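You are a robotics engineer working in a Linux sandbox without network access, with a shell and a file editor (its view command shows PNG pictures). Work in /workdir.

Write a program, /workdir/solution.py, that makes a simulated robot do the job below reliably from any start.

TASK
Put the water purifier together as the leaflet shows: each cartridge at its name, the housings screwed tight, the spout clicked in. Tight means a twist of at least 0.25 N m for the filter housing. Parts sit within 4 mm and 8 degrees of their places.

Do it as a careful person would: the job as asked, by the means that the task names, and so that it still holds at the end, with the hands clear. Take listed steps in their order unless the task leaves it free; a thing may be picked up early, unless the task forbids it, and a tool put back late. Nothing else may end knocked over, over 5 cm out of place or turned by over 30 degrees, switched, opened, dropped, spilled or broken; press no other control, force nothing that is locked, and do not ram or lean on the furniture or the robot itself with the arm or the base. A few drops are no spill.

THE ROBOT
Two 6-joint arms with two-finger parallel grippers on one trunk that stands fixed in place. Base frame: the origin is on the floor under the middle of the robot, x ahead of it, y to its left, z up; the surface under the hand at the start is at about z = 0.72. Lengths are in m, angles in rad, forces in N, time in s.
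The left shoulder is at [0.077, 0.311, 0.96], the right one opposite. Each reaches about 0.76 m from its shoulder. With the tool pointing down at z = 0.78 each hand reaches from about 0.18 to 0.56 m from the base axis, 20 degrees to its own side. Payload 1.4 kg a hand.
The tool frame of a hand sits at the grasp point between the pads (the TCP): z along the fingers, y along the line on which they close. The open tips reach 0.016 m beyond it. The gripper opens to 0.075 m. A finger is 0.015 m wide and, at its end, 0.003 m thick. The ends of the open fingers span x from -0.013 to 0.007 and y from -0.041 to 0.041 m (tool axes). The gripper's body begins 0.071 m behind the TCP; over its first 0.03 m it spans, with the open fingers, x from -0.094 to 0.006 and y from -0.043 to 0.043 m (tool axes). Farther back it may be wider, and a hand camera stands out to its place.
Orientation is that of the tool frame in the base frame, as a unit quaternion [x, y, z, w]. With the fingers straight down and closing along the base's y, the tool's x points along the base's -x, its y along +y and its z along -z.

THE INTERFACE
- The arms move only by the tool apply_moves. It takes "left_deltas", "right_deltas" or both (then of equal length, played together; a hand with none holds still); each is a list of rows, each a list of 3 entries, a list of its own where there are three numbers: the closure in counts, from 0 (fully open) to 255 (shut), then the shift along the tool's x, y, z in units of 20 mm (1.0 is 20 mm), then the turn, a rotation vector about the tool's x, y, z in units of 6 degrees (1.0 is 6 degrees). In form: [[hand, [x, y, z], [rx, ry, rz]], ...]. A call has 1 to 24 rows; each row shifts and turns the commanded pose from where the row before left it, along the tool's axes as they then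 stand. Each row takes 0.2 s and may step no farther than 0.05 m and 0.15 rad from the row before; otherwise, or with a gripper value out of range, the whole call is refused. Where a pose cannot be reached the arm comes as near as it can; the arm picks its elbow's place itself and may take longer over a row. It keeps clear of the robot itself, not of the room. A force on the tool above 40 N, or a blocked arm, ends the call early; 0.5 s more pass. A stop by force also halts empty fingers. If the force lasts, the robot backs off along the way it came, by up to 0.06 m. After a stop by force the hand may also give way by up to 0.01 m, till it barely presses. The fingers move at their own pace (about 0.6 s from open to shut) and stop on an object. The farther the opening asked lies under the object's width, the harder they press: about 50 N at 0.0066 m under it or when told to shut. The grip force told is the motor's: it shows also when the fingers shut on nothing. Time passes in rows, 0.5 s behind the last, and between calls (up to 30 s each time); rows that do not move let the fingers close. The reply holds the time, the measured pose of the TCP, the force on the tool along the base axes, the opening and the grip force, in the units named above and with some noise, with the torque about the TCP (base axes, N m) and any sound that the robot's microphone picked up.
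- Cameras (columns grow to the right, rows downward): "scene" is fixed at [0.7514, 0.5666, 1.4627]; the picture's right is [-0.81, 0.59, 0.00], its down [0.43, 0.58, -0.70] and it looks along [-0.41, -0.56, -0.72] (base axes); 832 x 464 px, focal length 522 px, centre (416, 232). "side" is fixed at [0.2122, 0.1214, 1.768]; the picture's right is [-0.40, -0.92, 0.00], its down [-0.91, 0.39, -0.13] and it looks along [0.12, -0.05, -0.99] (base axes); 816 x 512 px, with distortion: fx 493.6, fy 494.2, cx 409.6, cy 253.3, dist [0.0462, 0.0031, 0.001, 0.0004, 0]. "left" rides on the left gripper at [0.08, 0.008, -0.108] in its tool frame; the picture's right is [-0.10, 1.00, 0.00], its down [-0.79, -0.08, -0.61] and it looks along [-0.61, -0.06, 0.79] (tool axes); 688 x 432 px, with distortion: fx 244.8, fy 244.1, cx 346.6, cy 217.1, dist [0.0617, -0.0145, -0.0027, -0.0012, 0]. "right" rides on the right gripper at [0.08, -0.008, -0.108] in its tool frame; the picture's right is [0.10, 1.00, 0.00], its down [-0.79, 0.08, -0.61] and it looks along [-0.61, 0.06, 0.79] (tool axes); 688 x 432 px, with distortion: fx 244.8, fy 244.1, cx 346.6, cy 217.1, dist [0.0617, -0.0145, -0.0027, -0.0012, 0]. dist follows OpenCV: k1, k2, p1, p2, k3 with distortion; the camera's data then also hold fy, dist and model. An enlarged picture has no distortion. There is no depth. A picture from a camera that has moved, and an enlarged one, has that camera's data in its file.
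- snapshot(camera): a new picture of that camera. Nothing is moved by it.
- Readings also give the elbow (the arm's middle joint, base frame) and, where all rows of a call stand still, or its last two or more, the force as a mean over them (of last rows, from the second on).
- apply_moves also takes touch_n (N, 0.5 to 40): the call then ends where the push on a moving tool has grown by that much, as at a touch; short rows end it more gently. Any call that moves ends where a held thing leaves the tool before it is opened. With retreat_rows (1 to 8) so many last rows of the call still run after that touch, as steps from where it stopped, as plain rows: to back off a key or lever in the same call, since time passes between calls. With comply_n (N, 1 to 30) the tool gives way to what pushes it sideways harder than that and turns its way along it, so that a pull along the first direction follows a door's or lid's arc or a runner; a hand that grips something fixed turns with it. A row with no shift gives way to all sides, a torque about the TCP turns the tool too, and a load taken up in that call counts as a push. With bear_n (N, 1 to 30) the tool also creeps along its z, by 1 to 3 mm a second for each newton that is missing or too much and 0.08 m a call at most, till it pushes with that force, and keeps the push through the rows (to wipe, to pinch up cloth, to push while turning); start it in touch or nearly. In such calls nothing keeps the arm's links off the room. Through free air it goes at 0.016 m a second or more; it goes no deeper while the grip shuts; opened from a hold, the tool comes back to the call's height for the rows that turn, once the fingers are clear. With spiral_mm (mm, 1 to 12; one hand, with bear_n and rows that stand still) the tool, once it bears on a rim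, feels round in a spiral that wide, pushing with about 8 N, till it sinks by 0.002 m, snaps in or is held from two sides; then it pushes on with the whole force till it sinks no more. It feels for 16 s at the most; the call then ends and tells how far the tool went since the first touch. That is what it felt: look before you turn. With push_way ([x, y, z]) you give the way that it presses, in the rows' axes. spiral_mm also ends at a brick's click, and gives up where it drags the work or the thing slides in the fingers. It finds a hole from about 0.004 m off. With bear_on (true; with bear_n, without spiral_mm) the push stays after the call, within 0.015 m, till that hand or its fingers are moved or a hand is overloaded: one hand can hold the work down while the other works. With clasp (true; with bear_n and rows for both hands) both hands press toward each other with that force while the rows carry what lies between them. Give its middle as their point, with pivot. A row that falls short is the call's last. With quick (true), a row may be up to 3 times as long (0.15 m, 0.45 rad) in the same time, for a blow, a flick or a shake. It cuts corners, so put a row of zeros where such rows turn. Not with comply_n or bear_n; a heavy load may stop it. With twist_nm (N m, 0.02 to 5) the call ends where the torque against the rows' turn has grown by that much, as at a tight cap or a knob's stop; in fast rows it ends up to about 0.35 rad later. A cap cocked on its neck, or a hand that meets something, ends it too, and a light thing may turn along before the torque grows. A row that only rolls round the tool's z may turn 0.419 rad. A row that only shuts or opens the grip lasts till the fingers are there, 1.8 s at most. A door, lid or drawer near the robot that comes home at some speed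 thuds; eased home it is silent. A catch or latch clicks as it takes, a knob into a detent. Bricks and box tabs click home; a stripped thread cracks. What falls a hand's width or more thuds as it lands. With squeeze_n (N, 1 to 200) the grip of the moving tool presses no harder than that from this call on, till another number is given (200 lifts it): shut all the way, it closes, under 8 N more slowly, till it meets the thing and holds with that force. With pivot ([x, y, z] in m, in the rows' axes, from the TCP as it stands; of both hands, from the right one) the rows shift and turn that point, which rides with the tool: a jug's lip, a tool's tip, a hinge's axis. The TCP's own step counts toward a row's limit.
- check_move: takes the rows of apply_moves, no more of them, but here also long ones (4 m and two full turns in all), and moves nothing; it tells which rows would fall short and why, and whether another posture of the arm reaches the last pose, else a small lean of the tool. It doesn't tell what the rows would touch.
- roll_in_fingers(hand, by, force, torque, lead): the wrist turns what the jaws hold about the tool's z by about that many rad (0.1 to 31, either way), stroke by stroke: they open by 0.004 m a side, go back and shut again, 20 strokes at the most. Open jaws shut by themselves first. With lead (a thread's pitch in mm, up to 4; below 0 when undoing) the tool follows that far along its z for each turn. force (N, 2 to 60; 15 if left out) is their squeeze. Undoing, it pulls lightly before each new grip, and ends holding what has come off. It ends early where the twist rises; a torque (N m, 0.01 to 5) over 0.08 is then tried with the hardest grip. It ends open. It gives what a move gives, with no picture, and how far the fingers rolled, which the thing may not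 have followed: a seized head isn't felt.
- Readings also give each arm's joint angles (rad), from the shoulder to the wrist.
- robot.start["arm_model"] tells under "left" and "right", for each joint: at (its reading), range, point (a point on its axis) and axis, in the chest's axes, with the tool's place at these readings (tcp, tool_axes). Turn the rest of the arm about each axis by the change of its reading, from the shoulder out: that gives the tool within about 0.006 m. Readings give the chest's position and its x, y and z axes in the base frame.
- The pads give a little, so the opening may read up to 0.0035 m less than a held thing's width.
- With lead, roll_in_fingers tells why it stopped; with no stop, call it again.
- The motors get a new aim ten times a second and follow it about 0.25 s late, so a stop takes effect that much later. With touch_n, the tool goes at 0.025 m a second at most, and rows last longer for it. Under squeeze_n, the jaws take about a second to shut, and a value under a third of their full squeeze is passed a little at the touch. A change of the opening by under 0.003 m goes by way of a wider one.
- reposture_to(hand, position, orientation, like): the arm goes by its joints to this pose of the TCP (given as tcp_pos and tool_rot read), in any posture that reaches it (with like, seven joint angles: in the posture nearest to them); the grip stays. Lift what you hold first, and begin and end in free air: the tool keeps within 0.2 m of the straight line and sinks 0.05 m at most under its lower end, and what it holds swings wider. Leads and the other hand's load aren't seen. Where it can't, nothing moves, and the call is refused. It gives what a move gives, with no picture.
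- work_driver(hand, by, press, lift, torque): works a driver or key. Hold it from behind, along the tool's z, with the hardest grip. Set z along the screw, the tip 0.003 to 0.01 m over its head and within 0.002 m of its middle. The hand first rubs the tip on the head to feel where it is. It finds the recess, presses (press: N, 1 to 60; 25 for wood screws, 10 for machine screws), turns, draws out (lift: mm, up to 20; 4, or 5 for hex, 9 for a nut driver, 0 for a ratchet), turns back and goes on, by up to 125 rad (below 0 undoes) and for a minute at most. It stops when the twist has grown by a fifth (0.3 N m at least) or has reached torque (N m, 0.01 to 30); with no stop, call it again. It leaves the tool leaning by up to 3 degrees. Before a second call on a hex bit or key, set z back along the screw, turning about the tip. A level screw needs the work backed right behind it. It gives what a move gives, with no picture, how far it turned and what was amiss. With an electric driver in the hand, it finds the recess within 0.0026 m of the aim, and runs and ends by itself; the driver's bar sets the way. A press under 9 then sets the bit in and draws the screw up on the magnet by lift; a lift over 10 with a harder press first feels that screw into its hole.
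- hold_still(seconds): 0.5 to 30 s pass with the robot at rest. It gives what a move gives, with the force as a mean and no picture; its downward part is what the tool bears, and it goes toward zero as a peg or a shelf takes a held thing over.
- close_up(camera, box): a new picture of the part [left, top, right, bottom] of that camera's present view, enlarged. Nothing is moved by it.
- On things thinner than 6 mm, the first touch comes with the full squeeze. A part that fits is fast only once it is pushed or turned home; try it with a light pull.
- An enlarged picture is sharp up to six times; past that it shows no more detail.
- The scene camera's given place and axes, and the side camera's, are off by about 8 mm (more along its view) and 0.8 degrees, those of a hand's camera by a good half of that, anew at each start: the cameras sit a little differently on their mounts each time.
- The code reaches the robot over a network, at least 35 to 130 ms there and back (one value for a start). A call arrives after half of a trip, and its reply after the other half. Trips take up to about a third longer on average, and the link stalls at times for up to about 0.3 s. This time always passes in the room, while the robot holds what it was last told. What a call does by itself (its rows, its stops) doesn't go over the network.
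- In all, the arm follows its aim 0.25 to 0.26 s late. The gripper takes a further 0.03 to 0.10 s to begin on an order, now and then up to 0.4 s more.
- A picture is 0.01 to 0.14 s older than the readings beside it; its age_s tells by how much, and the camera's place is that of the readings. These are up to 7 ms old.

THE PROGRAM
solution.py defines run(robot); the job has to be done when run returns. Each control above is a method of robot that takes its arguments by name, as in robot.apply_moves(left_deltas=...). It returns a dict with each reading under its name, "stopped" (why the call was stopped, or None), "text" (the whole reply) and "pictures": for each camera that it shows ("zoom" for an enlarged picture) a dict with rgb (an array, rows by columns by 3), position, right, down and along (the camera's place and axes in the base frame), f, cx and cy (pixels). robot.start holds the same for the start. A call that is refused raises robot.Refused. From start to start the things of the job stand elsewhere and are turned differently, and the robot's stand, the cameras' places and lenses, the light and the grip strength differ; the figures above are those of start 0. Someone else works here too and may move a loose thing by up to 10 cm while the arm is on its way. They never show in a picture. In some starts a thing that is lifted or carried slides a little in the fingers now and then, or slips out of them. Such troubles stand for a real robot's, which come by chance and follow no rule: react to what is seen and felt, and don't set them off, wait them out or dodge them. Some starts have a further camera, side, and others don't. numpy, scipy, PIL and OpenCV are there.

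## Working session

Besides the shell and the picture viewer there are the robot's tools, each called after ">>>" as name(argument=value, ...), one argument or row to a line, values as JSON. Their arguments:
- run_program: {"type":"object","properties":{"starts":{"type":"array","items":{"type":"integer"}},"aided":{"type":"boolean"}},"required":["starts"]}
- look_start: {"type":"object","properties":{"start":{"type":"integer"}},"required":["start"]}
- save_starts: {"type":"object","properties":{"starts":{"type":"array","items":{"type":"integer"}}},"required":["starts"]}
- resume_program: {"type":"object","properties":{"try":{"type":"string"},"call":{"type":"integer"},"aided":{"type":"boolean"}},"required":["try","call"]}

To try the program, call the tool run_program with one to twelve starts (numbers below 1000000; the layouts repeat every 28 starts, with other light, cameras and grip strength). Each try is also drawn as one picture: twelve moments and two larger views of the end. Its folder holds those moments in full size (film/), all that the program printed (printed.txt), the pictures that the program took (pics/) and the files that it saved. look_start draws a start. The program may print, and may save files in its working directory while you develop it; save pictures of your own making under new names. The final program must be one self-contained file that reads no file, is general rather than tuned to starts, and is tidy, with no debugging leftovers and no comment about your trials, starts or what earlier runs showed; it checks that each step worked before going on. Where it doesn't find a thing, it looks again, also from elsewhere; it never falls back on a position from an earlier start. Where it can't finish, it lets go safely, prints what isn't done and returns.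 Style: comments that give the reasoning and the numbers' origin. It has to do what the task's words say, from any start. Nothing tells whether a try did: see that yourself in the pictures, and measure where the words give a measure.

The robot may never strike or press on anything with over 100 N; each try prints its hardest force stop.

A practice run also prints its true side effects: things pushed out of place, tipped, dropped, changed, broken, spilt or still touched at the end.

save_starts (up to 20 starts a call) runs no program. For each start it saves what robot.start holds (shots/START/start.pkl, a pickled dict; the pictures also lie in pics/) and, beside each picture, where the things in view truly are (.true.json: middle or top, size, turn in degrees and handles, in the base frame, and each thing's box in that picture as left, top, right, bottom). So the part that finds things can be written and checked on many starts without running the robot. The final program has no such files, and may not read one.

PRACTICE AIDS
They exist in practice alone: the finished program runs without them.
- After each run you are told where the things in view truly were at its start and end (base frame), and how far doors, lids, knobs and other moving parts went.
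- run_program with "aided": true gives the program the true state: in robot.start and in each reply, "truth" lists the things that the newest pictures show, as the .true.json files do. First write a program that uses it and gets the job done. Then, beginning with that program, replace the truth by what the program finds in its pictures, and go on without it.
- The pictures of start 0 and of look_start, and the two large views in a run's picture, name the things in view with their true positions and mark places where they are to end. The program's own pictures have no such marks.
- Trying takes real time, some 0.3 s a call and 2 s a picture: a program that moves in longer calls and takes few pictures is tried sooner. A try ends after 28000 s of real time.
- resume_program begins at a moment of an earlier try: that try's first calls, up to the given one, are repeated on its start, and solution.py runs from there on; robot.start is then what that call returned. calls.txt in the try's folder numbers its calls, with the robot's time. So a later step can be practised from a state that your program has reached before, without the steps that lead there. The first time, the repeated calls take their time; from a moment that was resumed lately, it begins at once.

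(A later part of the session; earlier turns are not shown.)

```bash
cd /workdir && cat src/20_shapes.py src/30_view.py
```

```text
# ---------------------------------------------------------------- shapes
# A shape lists the edges that an eye sees of it: points, tangents, outward normals, and the step
# in log RGB that is expected across the edge on the way out (zero: any step will do). Sizes were
# measured by fitting these models to enlarged pictures.

LIGHTER = unit([1, 1, 1])
ANY_STEP = np.zeros(3)


def circle(radius, height, spacing, centre=(0, 0)):
    count = int(np.clip(2 * math.pi * radius / spacing, 10, 72))
    angle = (np.arange(count) + 0.5) * 2 * math.pi / count
    out = np.stack([np.cos(angle), np.sin(angle), 0 * angle], 1)
    return np.array([*centre, height]) + radius * out, cross(Z, out), out


def line(start, end, normal, spacing):
    start, end = np.asarray(start, float), np.asarray(end, float)
    count = int(np.clip(length(end - start) / spacing, 1, 40))
    points = start + np.outer((np.arange(count) + 0.5) / count, end - start)
    return points, np.tile(unit(end - start), (count, 1)), np.tile(normal, (count, 1))


def joined(parts):
    """parts: (points, tangents, normals), colour step, and which of the points count."""
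    rows = [np.hstack([*edge, np.tile(step, (len(edge[0]), 1))])[keep] for edge, step, keep in parts]
    return np.split(np.vstack(rows), 4, axis=1)


ALL = slice(None)


def pierces(eye, points, solids, near, far):
    """Whether the sight lines meet a cylinder (radius, bottom, top) on the z axis, between the
    shares near and far of the way to the points."""
    ray = points - eye
    rise = np.where(np.abs(ray[:, 2]) < 1e-9, 1e-9, ray[:, 2])
    closest = -(ray[:, :2] @ eye[:2]) / ((ray[:, :2] ** 2).sum(1) + 1e-12)
    hit = np.zeros(len(points), bool)
    for radius, bottom, top in solids:
        a, b = (bottom - eye[2]) / rise, (top - eye[2]) / rise
        first, last = np.maximum(np.minimum(a, b), near), np.minimum(np.maximum(a, b), far)
        at = eye[:2] + np.clip(closest, first, last)[:, None] * ray[:, :2]
        hit |= (first < last) & ((at ** 2).sum(1) < radius ** 2)
    return hit


def block(frame, half_x, half_y, bottom, top, radius=0.0):
    """An obstacle: a prism on the frame's z axis over an oblong that is widened by the radius."""
    return frame, (half_x, half_y, bottom, top, radius)


class Lathe:
    """A stack of cylinders (radius, bottom, top) with chamfered rims; z = 0 is its foot."""

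    def __init__(self, solids, chamfer, outline, marks=()):
        self.solids, self.chamfer, self.outline, self.marks = solids, chamfer, outline, marks
        self.radius, self.height = max(solid[0] for solid in solids), solids[-1][2]
        self.middle = Z * self.height / 2

    def blocks(self, at):
        return [block(at, 0, 0, bottom, top, radius) for radius, bottom, top in self.solids]

    def screens(self, at):
        """What hides other things in a picture."""
        return [(at, self.solids)]

    def balls(self):
        inset = min(0.6 * self.radius, self.height / 2)
        heights = np.linspace(inset, self.height - inset, math.ceil(self.height / self.radius))
        return np.array([[0, 0, z, self.radius] for z in heights])

    def rim(self, eye, spacing, radius, height, up, outward=1):
        """The part of a rim over which the sight line grazes."""
        points, tangents, out = circle(radius, height, spacing)
        out = out * outward
        sideways, endways = ((eye - points) * out).sum(1), (eye[2] - height) * up
        normals = unit(out * abs(endways) + Z * up * np.abs(sideways)[:, None])
        steep = (np.abs(sideways) < abs(endways))[:, None]
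        points = points - self.chamfer * np.where(steep, Z * up, out)
        return (points, tangents, normals), sideways * endways < 0

    def edges(self, eye, spacing):
        parts, away = [], math.hypot(eye[0], eye[1])
        for radius, bottom, top in self.solids:
            found = [self.rim(eye, spacing, radius, bottom, -1), self.rim(eye, spacing, radius, top, 1)]
            if away > radius and top - bottom > 0.006:
                for way in (-1, 1):
                    out = about_z(heading(eye) + way * math.acos(radius / away))[:, 0]
                    found.append((line(out * radius + Z * (bottom + 0.001), out * radius + Z * (top - 0.001),
                                       out, spacing), True))
            for edge, grazed in found:
                clear = ~pierces(eye, edge[0] + 0.0012 * edge[2], self.solids, 0, 9)
                parts.append((edge, self.outline, grazed & clear))
        for radius, height, step in self.marks:
            edge = circle(radius, height, spacing)
            seen = ~pierces(eye, edge[0] + 0.0012 * unit(edge[0] - self.middle), self.solids, 0, 1)
            parts.append((edge, step, seen))
        return joined(parts)


class Hoop(Lathe):
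    """A seal ring: its bore is part of its outline."""

    def __init__(self, bore, *arguments):
        super().__init__(*arguments)
        self.bore = bore

    def balls(self):
        return np.column_stack([circle(self.bore - 0.003, self.height / 2, 1)[0], [0.008] * 10])

    def edges(self, eye, spacing):
        rims = [self.rim(eye, spacing, radius, height, up, outward)
                for radius, outward in ((self.radius, 1), (self.bore, -1))
                for height, up in ((0, -1), (self.height, 1))]
        return joined([(edge, self.outline, grazed) for edge, grazed in rims])


class Spout(Lathe):
    """Stem and sleeve on the z axis, and a tube that arches over towards -y."""

    tube, arch, shank, tail = 0.004, 0.028, 0.169, 0.012

    def __init__(self):
        super().__init__([(0.0055, 0, 0.019), (0.009, 0.019, 0.049)], 0.001, ANY_STEP)
        self.height, self.middle = self.shank + self.arch + self.tube, Z * 0.12

    def blocks(self, at):
        return super().blocks(at) + [
            block(at, 0, 0, 0, self.shank, self.tube),
            block(at @ pose(at=-Y * self.arch), 0, self.arch, self.shank - self.tail, self.height, self.tube)]

    def balls(self):
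        points = np.vstack([np.outer(np.arange(0.005, 0.05, 0.012), Z), next(self.centre_line(0.012))])
        return np.column_stack([points, [self.radius] * len(points)])

    def centre_line(self, spacing):
        """Points and tangents of the tube."""
        angle = np.arange(0, math.pi, max(spacing, 0.002) / self.arch)
        out = np.stack([0 * angle, np.cos(angle), np.sin(angle)], 1)
        top, end = Z * self.shank, Z * self.shank - Y * 2 * self.arch
        pieces = [line(Z * (self.solids[-1][2] + 0.004), top, X, spacing)[:2],
                  (top + self.arch * (out - Y), cross(X, out)), line(end, end - Z * self.tail, X, spacing)[:2]]
        return map(np.vstack, zip(*pieces))

    def edges(self, eye, spacing):
        points, tangents = self.centre_line(spacing)
        sight = eye - points
        out = unit(cross(tangents, sight))
        # Where the tube runs along the line of sight it has no clear outline.
        plain = np.abs((unit(sight) * tangents).sum(1)) < 0.97
        tube = joined([((points + way * self.tube * out, tangents, way * out), ANY_STEP, plain) for way in (-1, 1)])
        return [np.vstack(pair) for pair in zip(super().edges(eye, spacing), tube)]


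class Base:
    """Origin in the middle of the footprint, x towards the spout's socket, the labels at -y."""

    half_length, half_width, corner, bevel, top = 0.14, 0.055, 0.0188, 0.0035, 0.03
    necks = [(-0.098, 0.008), (-0.014, 0.008), (0.07, 0.008)]
    neck_radius, neck_bore, neck_top = 0.02355, 0.0193, 0.0431
    socket, socket_radius, socket_bore, socket_top = (0.122, 0.032), 0.009, 0.006, 0.05
    squares, square_half = [(-0.04515, -0.04), (0.03885, -0.04)], (0.0051, 0.00685)
    middle, radius = Z * top, 0.15
    to_wood = unit([0.5, -0.1, -0.85])

    def screens(self, at):
        posts = [(centre, self.neck_radius, self.neck_top) for centre in self.necks]
        posts.append((self.socket, self.socket_radius, self.socket_top))
        return [(at @ upright(*centre, 0), [(radius, self.top, top)]) for centre, radius, top in posts]

    def blocks(self, at):
        slab = block(at, self.half_length - self.corner, self.half_width - self.corner, 0, self.top, self.corner)
        return [slab] + [block(where, 0, 0, bottom, top, radius) for where, [(radius, bottom, top)] in self.screens(at)]

    def edges(self, eye, spacing):
        parts = []
        for centre in self.necks:
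            parts.append((circle(self.neck_radius, self.neck_top, spacing, centre), -LIGHTER, ALL))
            parts.append((circle(self.neck_bore, self.neck_top, spacing, centre), LIGHTER, ALL))
        for radius in (self.socket_radius, self.socket_bore):
            parts.append((circle(radius, self.socket_top, spacing / 2, self.socket), ANY_STEP, ALL))
        for (x, y), way in itertools.product(self.squares, (-1, 1)):
            middle, wide, deep = np.array([x, y, self.top]), X * self.square_half[0], Y * self.square_half[1]
            for out, along in ((wide * way, deep * 0.8), (deep * way, wide * 0.8)):
                parts.append((line(middle + out - along, middle + out + along, unit(out), spacing / 2), LIGHTER, ALL))
        # The far sides of the top show against the table; the near ones fade into the wall.
        long, wide = self.half_length - self.corner, self.half_width - self.corner
        points, tangents, out = circle(self.corner, 0, spacing)
        border = [(points + np.sign(out) * [long, wide, 0], tangents, out)]
        for way in (-1, 1):
            border.append(line([-long, way * self.half_width, 0], [long, way * self.half_width, 0], way * Y, spacing))
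            border.append(line([way * self.half_length, -wide, 0], [way * self.half_length, wide, 0], way * X, spacing))
        for points, tangents, out in border:
            core = points - out * self.bevel + Z * (self.top - self.bevel)
            sideways, above = ((eye - core) * out).sum(1), eye[2] - self.top
            normals = unit(out * above - Z * sideways[:, None])
            parts.append(((core + self.bevel * normals, tangents, normals), self.to_wood, sideways < 0))
        return joined(parts)


class Fingers:
    """Both fingers in the tool frame; y counts outwards from a finger's pad."""

    outer = np.array([[0.006, 0.002, 0.0145], [0.006, 0.007, -0.0123], [0.0061, 0.0224, -0.0488]])
    inner = np.array([[-0.0023, -0.0002, 0.0156], [-0.0122, -0.0004, 0.0069], [-0.0428, 0.0013, -0.0287]])
    end = np.array([[0.005, 0.0003, 0.0154], [0.005, 0.0013, 0.0154]])
    root = np.array([[0.006, 0.0245, -0.062], [0.006, 0.0245, -0.072], [-0.03, 0.024, -0.08], [-0.08, 0.002, -0.062]])
    middle, radius = np.zeros(3), 0.05

    def __init__(self, opening):
        self.opening = opening

    def placed(self, points, way):
        return (points + Y * self.opening / 2) * [1, way, 1]

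    def edges(self, eye, spacing):
        parts = []
        for way in (-1, 1):
            for points, normal in ((self.outer, Y * way), (self.inner, -X - Y * way), (self.end, Z)):
                points = self.placed(points, way)
                for start, end in zip(points, points[1:]):
                    dense = spacing if normal is not Z else 0.0003
                    parts.append((line(start, end, unit(normal), dense), LIGHTER, ALL))
        return joined(parts)

    def outlines(self):
        """Polygons that cover the hand as its camera sees it."""
        polygon = np.vstack([self.end, self.outer, self.root, self.inner[::-1]])
        body = np.array([[0.006, -0.05, -0.058], [0.006, 0.05, -0.058], [0.006, 0.05, -0.13], [0.006, -0.05, -0.13]])
        return [self.placed(polygon, -1), self.placed(polygon, 1), body]


BASE = Base()
RING = Hoop(0.024, [(0.0275, 0, 0.005)], 0.0007, unit([-1, 1, 0]))
PLUG = Lathe([(0.005, 0, 0.0115), (0.014, 0.0115, 0.0147), (0.0075, 0.0147, 0.0267)], 0.0005, unit([-1, -1, 2]))
HOUSING = Lathe([(0.027, 0, 0.0143), (0.0256, 0.0143, 0.1288), (0.0223, 0.1288, 0.132)], 0.0002, unit([1, 0, -1]))
SPOUT = Spout()


def cartridge(outline):
    bore = [(0.006, 0, LIGHTER), (0.006, 0.1, LIGHTER)]
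    return Lathe([(0.0177, 0, 0.0062), (0.0173, 0.0062, 0.0938), (0.0177, 0.0938, 0.1)], 0.0003, outline, bore)


CARTRIDGES = {"sediment": cartridge(unit([1, 0, -1])), "carbon": cartridge(LIGHTER),
              "mineral": cartridge(unit([1, -1, 0]))}


# ---------------------------------------------------------------- fitting shapes to pictures

def sample(image, pixels):
    """Bilinear samples at an (n, m, 2) array of pixels."""
    pixels = np.asarray(pixels, np.float32)
    return cv2.remap(image, pixels[..., 0], pixels[..., 1], cv2.INTER_LINEAR, borderMode=cv2.BORDER_REPLICATE)


class Sighting:
    """A shape's pose in a camera frame, and how firmly the edges hold it there.

    For another pose, root @ difference(other, pose) + offset is the misfit in standard deviations.
    support is the share of the shape's visible edge points that found an edge; count their number.
    """

    def __init__(self, found, root, offset, support, count):
        self.pose, self.root, self.offset, self.support, self.count = found, root, offset, support, count

    def misfit(self, other):
        return self.root @ difference(other, self.pose) + self.offset


class View:
    """One picture of a hand camera."""

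    def __init__(self, arm, picture):
        self.arm, self.q, self.opening = arm, arm.q, arm.opening
        rough = np.array([picture["right"], picture["down"], picture["along"]]).T
        left, _, right = np.linalg.svd(rough)
        self.mount = inverse(forward(arm.side, self.q)[0]) @ pose(left @ right, picture["position"])
        self.f, self.centre = picture["f"], np.array([picture["cx"], picture["cy"]]) - 0.5
        # In log RGB an edge's step does not depend on the brightness or the colour of the light.
        self.image = np.log(np.asarray(picture["rgb"], np.float32) + 12)
        self.size = np.array(self.image.shape[1::-1])
        self.blurs, self.hidden, self.sightings, self.play = {}, None, [], np.zeros(6)

    def forget(self):
        """Free the picture; the sightings stay."""
        self.image = self.blurs = self.hidden = None

    def pixels(self, points):
        return self.centre + self.f * points[..., :2] / np.maximum(points[..., 2:], 1e-3)

    def blurred(self, width):
        width = max(0.7, round(2 * width) / 2)
        if width not in self.blurs:
            self.blurs[width] = cv2.GaussianBlur(self.image, (0, 0), width)
        return self.blurs[width]

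    def hide_hand(self, tool, margin):
        """Mask the gripper, given the tool's pose in the camera frame and a margin in m."""
        mask = np.zeros(self.image.shape[:2], np.uint8)
        for polygon in Fingers(self.opening).outlines():
            corners = np.clip(self.pixels(carry(tool, polygon)), -9000, 9000).round().astype(np.int32)
            cv2.fillPoly(mask, [corners], 1)
            cv2.polylines(mask, [corners], True, 1, int(2 * margin * self.f / length(tool[:3, 3])) + 3)
        self.hidden = mask > 0

    def shows(self, pixels, masked=True):
        inside = ((pixels > 3) & (pixels < self.size - 4)).all(-1)
        if not masked:
            return inside
        at = np.clip(pixels.round(), 0, self.size - 1).astype(int)
        return inside & ~self.hidden[at[..., 1], at[..., 0]]

    def outline(self, shape, at, blockers, apart=4.0):
        """The shape's visible edge points: own coordinates, pixels, picture normals, colour steps."""
        eye = inverse(at)[:3, 3]
        own, tangents, normals, steps = shape.edges(eye, apart * length(eye - shape.middle) / self.f)
        points = carry(at, own)
        pixels = self.pixels(points)
        along = unit(self.pixels(points + 1e-4 * tangents @ at[:3, :3].T) - pixels)
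        out = self.pixels(points + 1e-4 * normals @ at[:3, :3].T) - pixels
        across = np.stack([along[:, 1], -along[:, 0]], 1)
        across *= np.where((across * out).sum(1) < 0, -1, 1)[:, None]
        keep = self.shows(pixels, not isinstance(shape, Fingers)) & (points[:, 2] > 0.02)
        for where, solids in blockers:
            back = inverse(where)
            keep &= ~pierces(back[:3, 3], carry(back, points), [(r + 0.0015, a, b) for r, a, b in solids], 0, 0.99)
        return own[keep], pixels[keep], across[keep], steps[keep]

    def find_edges(self, pixels, across, steps, reach):
        """Offset along each normal to the best edge of the expected kind, and whether there is one."""
        pitch = max(0.5, reach / 10)
        offsets = np.arange(-reach - pitch, reach + 1.01 * pitch, pitch)
        along = np.stack([-across[:, 1], across[:, 0]], 1)[:, None]
        spots = pixels[:, None] + offsets[:, None] * across[:, None]
        image = self.blurred(reach / 7)
        profile = sum(sample(image, spots + k * along) for k in (-1.2, 0, 1.2)) / 3
        slope, offsets = (profile[:, 2:] - profile[:, :-2]) / (2 * pitch), offsets[1:-1]
        score = np.where(steps.any(1)[:, None], np.einsum("nsc,nc->ns", slope, steps), np.linalg.norm(slope, axis=2))
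        peak = np.zeros(score.shape, bool)
        # Grain alone gives slopes of up to about 0.01 a pixel.
        peak[:, 1:-1] = (score[:, 1:-1] >= score[:, 2:]) & (score[:, 1:-1] > np.maximum(score[:, :-2], 0.012))
        merit = peak * np.sqrt(np.clip(score, 0, 0.25)) * np.exp(-(offsets / reach) ** 2)
        best, row = np.clip(merit.argmax(1), 1, len(offsets) - 2), np.arange(len(pixels))
        before, top, after = score[row, best - 1], score[row, best], score[row, best + 1]
        vertex = np.clip(0.5 * (before - after) / np.minimum(before - 2 * top + after, -1e-9), -1, 1)
        return offsets[best] + pitch * vertex, merit.max(1) > 0

    def slide(self, shape, at, reach, blockers=()):
        """Shift the shape across the picture, by up to reach (m), to where its edges fit best.

        Returns the pose and a score between -1 and 1.
        """
        _, pixels, across, steps = self.outline(shape, at, blockers, 7.0)
        if len(pixels) < 8:
            return at, 0.0
        depth = carry(at, shape.middle)[2]
        pitch = max(1.0, reach * self.f / depth / 14)
        ticks = np.arange(-14, 15) * pitch
        shifts = np.stack(np.meshgrid(ticks, ticks), -1).reshape(-1, 2)
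        shifts = shifts[np.hypot(*shifts.T) <= reach * self.f / depth + 1]
        spots, image, gap = pixels + shifts[:, None], self.blurred(0.7 * pitch), across * max(1.2, pitch)
        rise = sample(image, spots + gap) - sample(image, spots - gap)
        fit = np.where(steps.any(1), np.einsum("snc,nc->sn", rise, steps), np.linalg.norm(rise, axis=2))
        scores = (np.clip(fit / 0.15, -1, 1) * self.shows(spots, not isinstance(shape, Fingers))).mean(1)
        best = scores.argmax()
        return shifted(at, np.append(shifts[best] * depth / self.f, 0)), float(scores[best])

    def fit(self, shape, guess, spread, blockers=(), reaches=(7, 4, 2.5, 2)):
        """Fit the shape's pose in the camera frame. spread: 6 x 6 covariance of the guess."""
        at, prior = guess, np.zeros((7, 7))
        # A seventh unknown is how far blur and sharpening push all edges outwards (pixels).
        prior[:6, :6], prior[6, 6], swell = np.linalg.inv(spread), 1 / 0.3 ** 2, 0.0
        for reach in reaches:
            own, pixels, across, steps = self.outline(shape, at, blockers)
            if len(own) < 8:
                return None
            offsets, found = self.find_edges(pixels, across, steps, reach)
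            targets = pixels + offsets[:, None] * across
            # Neighbouring edge points err alike, so many of them tell little more than 25 do.
            noise = 0.35 * math.sqrt(max(1.0, found.sum() / 25))
            for width in (reach / 2, reach / 4, reach / 4):
                points = carry(at, own)
                errors = ((self.pixels(points) - targets) * across).sum(1) + swell
                pull = np.column_stack([across, -(across * points[:, :2]).sum(1) / points[:, 2]]) * self.f / points[:, 2:]
                effect = np.column_stack([cross(points - at[:3, 3], pull), pull, np.ones(len(own))])
                weighted = effect * (found / (1 + (errors / width) ** 2) / noise ** 2)[:, None]
                information, slope = weighted.T @ effect, weighted.T @ errors
                step = -np.linalg.solve(information + prior, slope + prior @ np.append(difference(at, guess), swell))
                at, swell, slope = nudged(at, step[:6]), swell + step[6], slope + information @ step
        link = information[:6, 6] / (information[6, 6] + prior[6, 6])
        slope = slope[:6] - link * (slope[6] + prior[6, 6] * swell)
        values, vectors = np.linalg.eigh(information[:6, :6] - np.outer(link, information[6, :6]))
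        roots = np.sqrt(np.maximum(values, 1e-3))
        good = found & (np.abs(errors) < 1.0)
        return Sighting(at, roots[:, None] * vectors.T, vectors.T @ slope / roots, good.mean(), int(good.sum()))
```

```bash
cd /workdir && cat src/40_map.py src/50_find.py src/60_room.py src/70_parts.py
```

```text
# ---------------------------------------------------------------- self-calibration
# The hands truly lie some degrees from where the motors say. That is explained to about 0.7 mm by
# these unknowns of each arm, which are fitted together with the poses of all that is seen.

OFFSETS, SAG, MOUNT, CAMERA = slice(0, 6), slice(6, 12), slice(12, 18), slice(18, 24)
ERROR_SPREAD = np.array([0.04] * 6                              # zero points of the joints
                        + [1e-6, 0.003, 0.003, 0.01, 0.01, 1e-6]  # sag of the gears, rad per N m
                        + [0.01] * 3 + [0.007] * 3               # pose of the shoulder
                        + [0.006] * 3 + [0.005] * 3)             # pose of the camera on the hand
# What is left differs from picture to picture: play in the joints (rad).
PLAY = np.array([0.0015, 0.0015, 0.0015, 0.002, 0.002, 0.002])


def gravity_torque(side, q):
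    """From rough link masses (kg); the fitted sag makes up for their error."""
    tool, origins, axes = forward(side, q)
    centres = np.concatenate([(origins[..., 1:5, :] + origins[..., 2:6, :]) / 2, carry(tool, [[-0.04, 0, -0.11]])], -2)
    masses = np.array([1.2, 1.0, 0.45, 0.4, 0.6]) * (np.arange(1, 6) >= np.arange(6)[:, None])
    levers = masses @ centres - masses.sum(1)[:, None] * origins
    return (cross(levers, -9.81 * Z) * axes).sum(-1)


def lever_effect(lever):
    """How a step about one point (turn, shift) shows as a step about a point that far from it."""
    effect = np.eye(6)
    effect[3:, :3] = cross(lever, np.eye(3))
    return effect


def both(rot):
    return np.kron(np.eye(2), rot)


class Landmark:
    """A thing for as long as it stays put. spread: of its first guess, turn and shift in the room."""

    def __init__(self, guess, spread):
        self.pose, self.guess, self.root = guess, guess, np.linalg.cholesky(np.linalg.inv(spread)).T
        self.spread = spread


class Map:
    """Errors of the arms and poses of the things, by least squares over all sightings."""

    def __init__(self):
        self.errors = {side: np.zeros(24) for side in SIDE.values()}
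        self.spread = {side: np.diag(ERROR_SPREAD ** 2) for side in SIDE.values()}
        self.play = {side: np.zeros(6) for side in SIDE.values()}
        self.views, self.fingers = [], {}

    def mount(self, side):
        step = self.errors[side][MOUNT]
        return nudged(pose(at=shoulder(side)), step) @ pose(at=-shoulder(side))

    def true_joints(self, side, q, play):
        errors = self.errors[side]
        return q + errors[OFFSETS] + errors[SAG] * gravity_torque(side, q) + play

    def tool(self, side, q, play=None):
        """True pose of the tool at these readings; the newest picture tells the joints' play."""
        play = self.play[side] if play is None else play
        return self.mount(side) @ forward(side, self.true_joints(side, q, play))[0]

    def joints(self, side, tool):
        """The readings at which the tool truly has this pose."""
        true = backward(side, inverse(self.mount(side)) @ tool)
        rough = true - self.errors[side][OFFSETS]
        return rough + true - self.true_joints(side, rough, self.play[side])

    def on_hand(self, view):
        """Pose of the view's camera in the tool frame."""
        return nudged(view.mount, self.errors[view.arm.side][CAMERA])

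    def camera(self, view):
        return self.tool(view.arm.side, view.q, view.play) @ self.on_hand(view)

    def camera_effect(self, view, play):
        """The camera's pose, and its step (about its own place) for each error and for play."""
        side = view.arm.side
        mount, on_hand = self.mount(side), self.on_hand(view)
        true = self.true_joints(side, view.q, play)
        tool = forward(side, true)[0]
        camera = mount @ tool @ on_hand
        joints = both(mount[:3, :3]) @ jacobian(side, true, (tool @ on_hand)[:3, 3])
        effect = np.hstack([joints, joints * gravity_torque(side, view.q),
                            lever_effect(camera[:3, 3] - carry(mount, shoulder(side))), both((mount @ tool)[:3, :3])])
        return camera, effect, joints * PLAY

    def expect(self, view, at, spread):
        """Pose and covariance in the view's camera frame of what has this pose in the room."""
        camera, effect, play = self.camera_effect(view, view.play)
        own = play @ play.T
        if not view.sightings:
            own = own + effect @ self.spread[view.arm.side] @ effect.T
        lever, into = lever_effect(at[:3, 3] - camera[:3, 3]), both(camera[:3, :3].T)
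        return inverse(camera) @ at, into @ (lever @ own @ lever.T + spread) @ into.T

    def add(self, view, landmark, sighting):
        if view not in self.views:
            self.views.append(view)
        view.sightings.append((landmark, sighting))

    def equations(self, view, columns, width):
        """Misfits of a view's sightings, their slopes, and the slopes for the view's own play."""
        camera, effect, play = self.camera_effect(view, view.play)
        back, into, first = inverse(camera), both(camera[:3, :3].T), columns[view.arm.side]
        blocks = []
        for landmark, sighting in view.sightings:
            misfit = sighting.misfit(back @ landmark.pose)
            direct = sighting.root @ into
            moved = -direct @ lever_effect(landmark.pose[:3, 3] - camera[:3, 3])
            slopes = np.zeros((6, width))
            slopes[:, first:first + 24] = moved @ effect
            slopes[:, columns[landmark]:columns[landmark] + 6] = direct
            blocks.append(np.column_stack([misfit - moved @ play @ (view.play / PLAY), moved @ play, slopes]))
        block = np.vstack(blocks)
        return block[:, 0], block[:, 1:7], block[:, 7:]

    def solve(self, rounds=1):
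        landmarks = list(dict.fromkeys(mark for view in self.views for mark, _ in view.sightings))
        columns = {1: 0, -1: 24, **{mark: 48 + 6 * k for k, mark in enumerate(landmarks)}}
        width = 48 + 6 * len(landmarks)
        for _ in range(rounds):
            known, pull = np.zeros((width, width)), np.zeros(width)
            priors = [(columns[side], np.diag(1 / ERROR_SPREAD), errors / ERROR_SPREAD)
                      for side, errors in self.errors.items()]
            priors += [(columns[mark], mark.root, mark.root @ difference(mark.pose, mark.guess)) for mark in landmarks]
            for side, (view, sighting) in self.fingers.items():
                on_hand = self.on_hand(view)
                slopes = -sighting.root @ both(on_hand[:3, :3].T) @ lever_effect(-on_hand[:3, 3])
                priors.append((columns[side] + CAMERA.start, slopes, sighting.misfit(inverse(on_hand))))
            for first, slopes, misfit in priors:
                span = slice(first, first + slopes.shape[1])
                known[span, span] += slopes.T @ slopes
                pull[span] += slopes.T @ misfit
            blocks = []
            for view in self.views:
                misfit, play, slopes = self.equations(view, columns, width)
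                used = np.flatnonzero(slopes.any(0))
                blocks.append((misfit, play, slopes[:, used], used, np.ones(len(misfit))))
            # Reweighting keeps a false fit, or a thing that was moved meanwhile, from bending the rest.
            for _ in range(3):
                total, push, gains = known.copy(), pull.copy(), []
                for misfit, play, slopes, used, weights in blocks:
                    gain = np.linalg.solve(play.T * weights @ play + np.eye(6), play.T * weights)
                    firm = np.diag(weights) - (weights[:, None] * play) @ gain
                    total[np.ix_(used, used)] += slopes.T @ firm @ slopes
                    push[used] += slopes.T @ firm @ misfit
                    gains.append(gain)
                step = -np.linalg.solve(total, push)
                for view, gain, (misfit, play, slopes, used, weights) in zip(self.views, gains, blocks):
                    left = misfit + slopes @ step[used]
                    slack = -gain @ left
                    view.play = slack * PLAY
                    view.misfits = np.linalg.norm((left + play @ slack).reshape(-1, 6), axis=1)
                    weights[:] = np.repeat(1 / (1 + (view.misfits / 5) ** 2), 6)
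            for side in self.errors:
                self.errors[side] += step[columns[side]:columns[side] + 24]
            for mark in landmarks:
                mark.pose = nudged(mark.pose, step[columns[mark]:columns[mark] + 6])
        # Only errors relative to what was seen matter, so hold the best known landmark fixed.
        most = max(landmarks, key=lambda mark: total[columns[mark] + 3, columns[mark] + 3])
        total[np.arange(6) + columns[most], np.arange(6) + columns[most]] *= 100
        spread = np.linalg.inv(total)
        for side in self.errors:
            self.spread[side] = spread[columns[side]:columns[side] + 24, columns[side]:columns[side] + 24]
        for mark in landmarks:
            mark.spread = spread[columns[mark]:columns[mark] + 6, columns[mark]:columns[mark] + 6]
        for view in self.views:
            self.play[view.arm.side] = view.play


# ---------------------------------------------------------------- finding things

def spread_of(turns, shifts):
    return np.diag(np.concatenate([np.ones(3) * turns, np.ones(3) * shifts]) ** 2)


class Grid:
    """The part of the table that the arms can reach, as a raster with x down the rows."""

    def __init__(self, pitch):
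        self.pitch = pitch
        self.x, self.y = np.meshgrid(np.arange(0.1, 0.8, pitch), np.arange(-0.72, 0.72, pitch), indexing="ij")

    def warp(self, view, camera, image, height):
        """The picture as it would lie on a level plane, and where that plane is in view."""
        points = carry(inverse(camera), np.stack([self.x, self.y, np.full_like(self.x, height)], -1))
        pixels = view.pixels(points)
        return sample(image, pixels), view.shows(pixels) & (points[..., 2] > 0.05)

    def box(self, half_length, half_width, yaw, reach):
        ticks = np.arange(-math.ceil(reach / self.pitch), math.ceil(reach / self.pitch) + 1) * self.pitch
        x, y = np.meshgrid(ticks, ticks, indexing="ij")
        along, across = x * math.cos(yaw) + y * math.sin(yaw), y * math.cos(yaw) - x * math.sin(yaw)
        return ((abs(along) <= half_length) & (abs(across) <= half_width)).astype(np.float32)

    def peaks(self, scores, count, apart):
        """Best (score, layer, x, y) of a stack of score maps."""
        best, layer = scores.max(0), scores.argmax(0)
        for _ in range(count):
            at = np.unravel_index(best.argmax(), best.shape)
            yield float(best[at]), layer[at], self.x[at], self.y[at]
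            best[np.hypot(self.x - self.x[at], self.y - self.y[at]) < apart] = -9


def wood_colour(view, camera):
    """The table top fills most of the middle of the work space."""
    grid = Grid(0.012)
    colours, seen = grid.warp(view, camera, view.image, TABLE)
    seen &= (abs(grid.x - 0.4) < 0.2) & (abs(grid.y) < 0.5)
    colours = colours[seen] if seen.sum() > 50 else view.image[~view.hidden]
    # Boards, shadows and parts are darker than the wood; of the rest the base is the bluer part.
    colours = colours[colours[:, 0] >= np.percentile(colours[:, 0], 45)]
    tint = colours[:, 2] - colours[:, 0]
    return np.median(colours[tint <= np.percentile(tint, 60)], 0)


def search_base(view, camera):
    """Find the base with the camera's pose known only to some degrees: a white oblong on wood,
    confirmed by the edges of its necks and labels. Returns a sighting or None."""
    grid = Grid(0.008)
    colours, seen = grid.warp(view, camera, view.blurred(2) - wood_colour(view, camera).astype(np.float32),
                              TABLE + BASE.top)
    white = np.minimum((colours[..., 2] - colours[..., 0] - 0.1) / 0.08, (colours[..., 1] + 0.3) / 0.15)
    white = (np.clip(white, -1, 1) * seen).astype(np.float32)
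    yaws, scores = np.arange(0, math.pi, math.pi / 18), []
    for yaw in yaws:
        inside = grid.box(0.135, 0.05, yaw, 0.19)
        around = grid.box(0.175, 0.09, yaw, 0.19) - grid.box(0.15, 0.065, yaw, 0.19)
        kernel = inside / inside.sum() - around / around.sum()
        scores.append(cv2.filter2D(white, -1, kernel, borderType=cv2.BORDER_CONSTANT))
    back = inverse(camera)
    for score, layer, x, y in grid.peaks(np.array(scores), 3, 0.06):
        if score < 0.5:
            break
        tried = []
        for twist, scale in itertools.product(np.add.outer([0, math.pi], [-0.11, 0, 0.11]).ravel(), (0.94, 1, 1.06)):
            at = back @ upright(x, y, TABLE, yaws[layer] + twist)
            tried.append(view.slide(BASE, shifted(at, at[:3, 3] * (scale - 1)), 0.035))
        fits = [view.fit(BASE, at, spread_of(0.08, 0.03), reaches=(12, 9, 7, 5, 4, 2.5, 2))
                for at, _ in sorted(tried, key=lambda one: -one[1])[:3]]
        fits = [fit for fit in fits if fit and fit.support > 0.82 and fit.count > 90]
        if fits:
            return max(fits, key=lambda fit: fit.count)
    return None


# ---------------------------------------------------------------- keeping clear
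# The arm and what it holds are balls (x, y, z, radius); the room is made of blocks.

# y is how far a finger's outer face lies from its pad.
FINGER_BALLS = np.array([[0.002, 0.003, 0.0115, 0.0042], [-0.002, 0.004, 0.004, 0.008], [-0.005, 0.007, -0.008, 0.011],
                         [-0.006, 0.014, -0.026, 0.012], [-0.025, 0.012, -0.026, 0.012], [-0.008, 0.028, -0.05, 0.016],
                         [-0.035, 0.028, -0.05, 0.016], [-0.066, 0.03, -0.064, 0.022]])
BODY_BALLS = np.array([[x, y * way, z, radius] for way in (-1, 1) for x, y, z, radius in (
    (-0.018, 0.022, -0.09, 0.026), (-0.07, 0.022, -0.09, 0.026), (-0.044, 0.032, -0.112, 0.034))]
    + [[-0.044, 0, -0.166, 0.038], [0.04, 0, -0.125, 0.022], [0.083, 0, -0.113, 0.024]])
TIPS = slice(0, 6)

# The robot's own platform and shoulders, as check_move shows them.
TRUNK = [block(upright(0, 0, 0), 0.15, 0.4, 0.5, 0.858), block(upright(0, 0, 0), 0.05, 0.1, 0.5, 1.6)] + [
    block(upright(0.06, 0.3 * side, 0), 0, 0, 0.5, 1.01, 0.05) for side in SIDE.values()]


def hand_balls(opening):
    fingers = FINGER_BALLS.copy()
    fingers[:, 1] += opening / 2 - fingers[:, 3]
    return np.vstack([np.stack([fingers, fingers * [1, -1, 1, 1]], 1).reshape(-1, 4), BODY_BALLS])


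def moved_balls(frame, balls):
    return np.column_stack([carry(frame, balls[:, :3]), balls[:, 3]])


def arm_balls(chart, side, q, on_tool):
    """Centres and radii of the balls on the tool, then of the forearm, for a stack of joint readings."""
    tool, origins, _ = forward(side, q + chart.errors[side][OFFSETS])
    elbow, cuff = origins[..., 2:3, :], origins[..., 3:4, :]
    forearm = cuff + np.linspace(0, 0.8, 5)[:, None] * (elbow - cuff)
    centres = np.concatenate([carry(chart.tool(side, q), on_tool[:, :3]), carry(chart.mount(side), forearm)], -2)
    return centres, np.append(on_tool[:, 3], [0.04] * 5)


def gaps(centres, radii, blocks, most=0.05):
    """Distance of each ball from the nearest block, up to most."""
    points = centres.reshape(-1, 3)
    least = np.full(len(points), most + np.max(radii))
    low, high = points.min(0) - least[0], points.max(0) + least[0]
    for frame, (half_x, half_y, bottom, top, radius) in blocks:
        middle = carry(frame, Z * (bottom + top) / 2)
        extent = np.abs(frame[:3, :3]) @ [half_x + radius, half_y + radius, (top - bottom) / 2]
        if (middle + extent > low).all() and (middle - extent < high).all():
            x, y, z = np.abs((points - middle) @ frame[:3, :3]).T
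            out = np.hypot(np.maximum(x - half_x, 0), np.maximum(y - half_y, 0)) - radius
            over = z - (top - bottom) / 2
            apart = np.where((out > 0) & (over > 0), np.hypot(out, over), np.maximum(out, over))
            least = np.minimum(least, apart)
    return np.minimum(least.reshape(centres.shape[:-1]) - radii, most)


def find_way(clearance, start, goal, margin=0.022):
    """Joint vectors that lead from start to goal with the margin kept, except close to both ends.

    Searches a random road map, and checks a road only when it lies on the shortest way.
    """
    levers = np.array([0.4, 0.4, 0.35, 0.25, 0.2, 0.08])
    ends = np.array([start, goal])
    at_ends = clearance(ends) - 0.003

    def clear(q):
        away = np.linalg.norm((q[:, None] - ends) * levers, axis=2)
        return clearance(q) > np.minimum(margin, (at_ends + 0.15 * away).min(1))

    def passable(a, b):
        return clear(np.linspace(a, b, 3 + int(length((b - a) * levers) / 0.015))).all()

    if passable(start, goal):
        return [goal]
    dice = np.random.default_rng(0)
    for count, scatter in ((120, 0.2), (300, 0.4)):
        share = np.clip(dice.uniform(-0.4, 1.4, (count, 1)), 0, 1)
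        # Leaning the shoulder back raises the hand, which is where the room is.
        nodes = start + share * (goal - start) + dice.normal(0, scatter, (count, 6)) - [0, 0.2, 0, 0, 0, 0]
        nodes = np.clip(nodes, LOW + 0.08, HIGH - 0.08)
        nodes = np.vstack([ends, nodes[clear(nodes)]])
        apart = np.linalg.norm((nodes[:, None] - nodes) * levers, axis=2)
        queue, reached = [(apart[0, k] + apart[k, 1], apart[0, k], k, [0]) for k in range(2, len(nodes))], {0}
        heapq.heapify(queue)
        for _ in range(8 * count):
            if not queue:
                break
            _, gone, node, before = heapq.heappop(queue)
            if node in reached or not passable(nodes[before[-1]], nodes[node]):
                continue
            if passable(nodes[node], goal):
                return list(nodes[before[1:] + [node, 1]])
            reached.add(node)
            for k in np.argsort(apart[node] + apart[1] + 9 * np.isin(np.arange(len(nodes)), [1, *reached]))[:25]:
                # Each further corner counts as 5 cm of way.
                further = gone + apart[node, k] + 0.05
                heapq.heappush(queue, (further + apart[k, 1], further, k, before + [node]))
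    raise Trouble("no clear way for the arm")


# ---------------------------------------------------------------- the parts and how they are held

TIP_CORNERS = np.array([[0.006, 0, 0.0155], [-0.0023, 0, 0.0156], [-0.0122, 0, 0.0069]])
SPINS = pose(about_z(np.radians(np.arange(0, 360, 15))))


class Grip:
    """Holds are poses of the tool in the part's frame. The hand leans about the line on which the
    fingers close; a lean of 10 to 25 degrees lets the camera see the foot of the part best."""

    def __init__(self, width, squeeze, stand_off, pad, heights, leans, spins=(0,), by_tips=False):
        self.width, self.squeeze, self.stand_off, self.pad = width, squeeze, stand_off, pad
        holds, self.leans, self.costs = [], [], []
        for (rank, height), lean, spin in itertools.product(enumerate(heights), np.radians(leans), np.radians(spins)):
            rot = hand_axes(spin, lean)
            lowest = ((TIP_CORNERS - pad) @ rot[2]).min() if by_tips else 0
            holds.append(pose(rot, Z * (height - lowest) - rot @ pad))
            self.leans.append(lean)
            self.costs.append(0.1 * rank + 2 * max(0, 0.15 - lean) + 2.5 * max(0, lean - 0.42))
        self.holds, self.leans, self.costs = np.array(holds), np.array(self.leans), np.array(self.costs)


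LEANS = [-90, -75, -60, -45, -30, -15, 0, 10, 20, 30, 40, 50, 60, 75, 90]
RING_GRIP = Grip(0.055, 45, 0.03, np.array([0.001, 0, 0.012]), [-0.001], [0, 10, 20, 30, 40], by_tips=True)
PLUG_GRIP = Grip(0.015, 20, 0.035, np.array([0, 0, 0.009]), [0.0162], LEANS[3:-2], by_tips=True)
CARTRIDGE_GRIP = Grip(0.0346, 25, 0.055, np.array([-0.004, 0, -0.001]), [0.075, 0.055], LEANS)
HOUSING_GRIP = Grip(0.0512, 30, 0.065, np.array([-0.004, 0, -0.001]), [0.108, 0.085], LEANS)
SPOUT_GRIP = Grip(0.008, 50, 0.075, np.array([-0.004, 0, -0.001]), [0.152], [0, 10, 20, 30, 40, 50],
                  [-120, -105, -90, -75, -60, 60, 75, 90, 105, 120])


class Part:
    """A part lies about (mark), is in a hand (holder, in_hand), or has been fitted (seat)."""

    def __init__(self, name, shape, grip=None):
        self.name, self.shape, self.grip = name, shape, grip
        self.mark = self.holder = self.in_hand = self.seat = None


def ease(room, gap):
    """Cost of a posture from its room to the joint limits (rad) and to other things (m)."""
    return np.where((room > 0.07) & (gap > 0), 0.03 / np.maximum(room - 0.04, 1e-3) + 0.004 / (np.abs(gap) + 0.002), np.inf)
```

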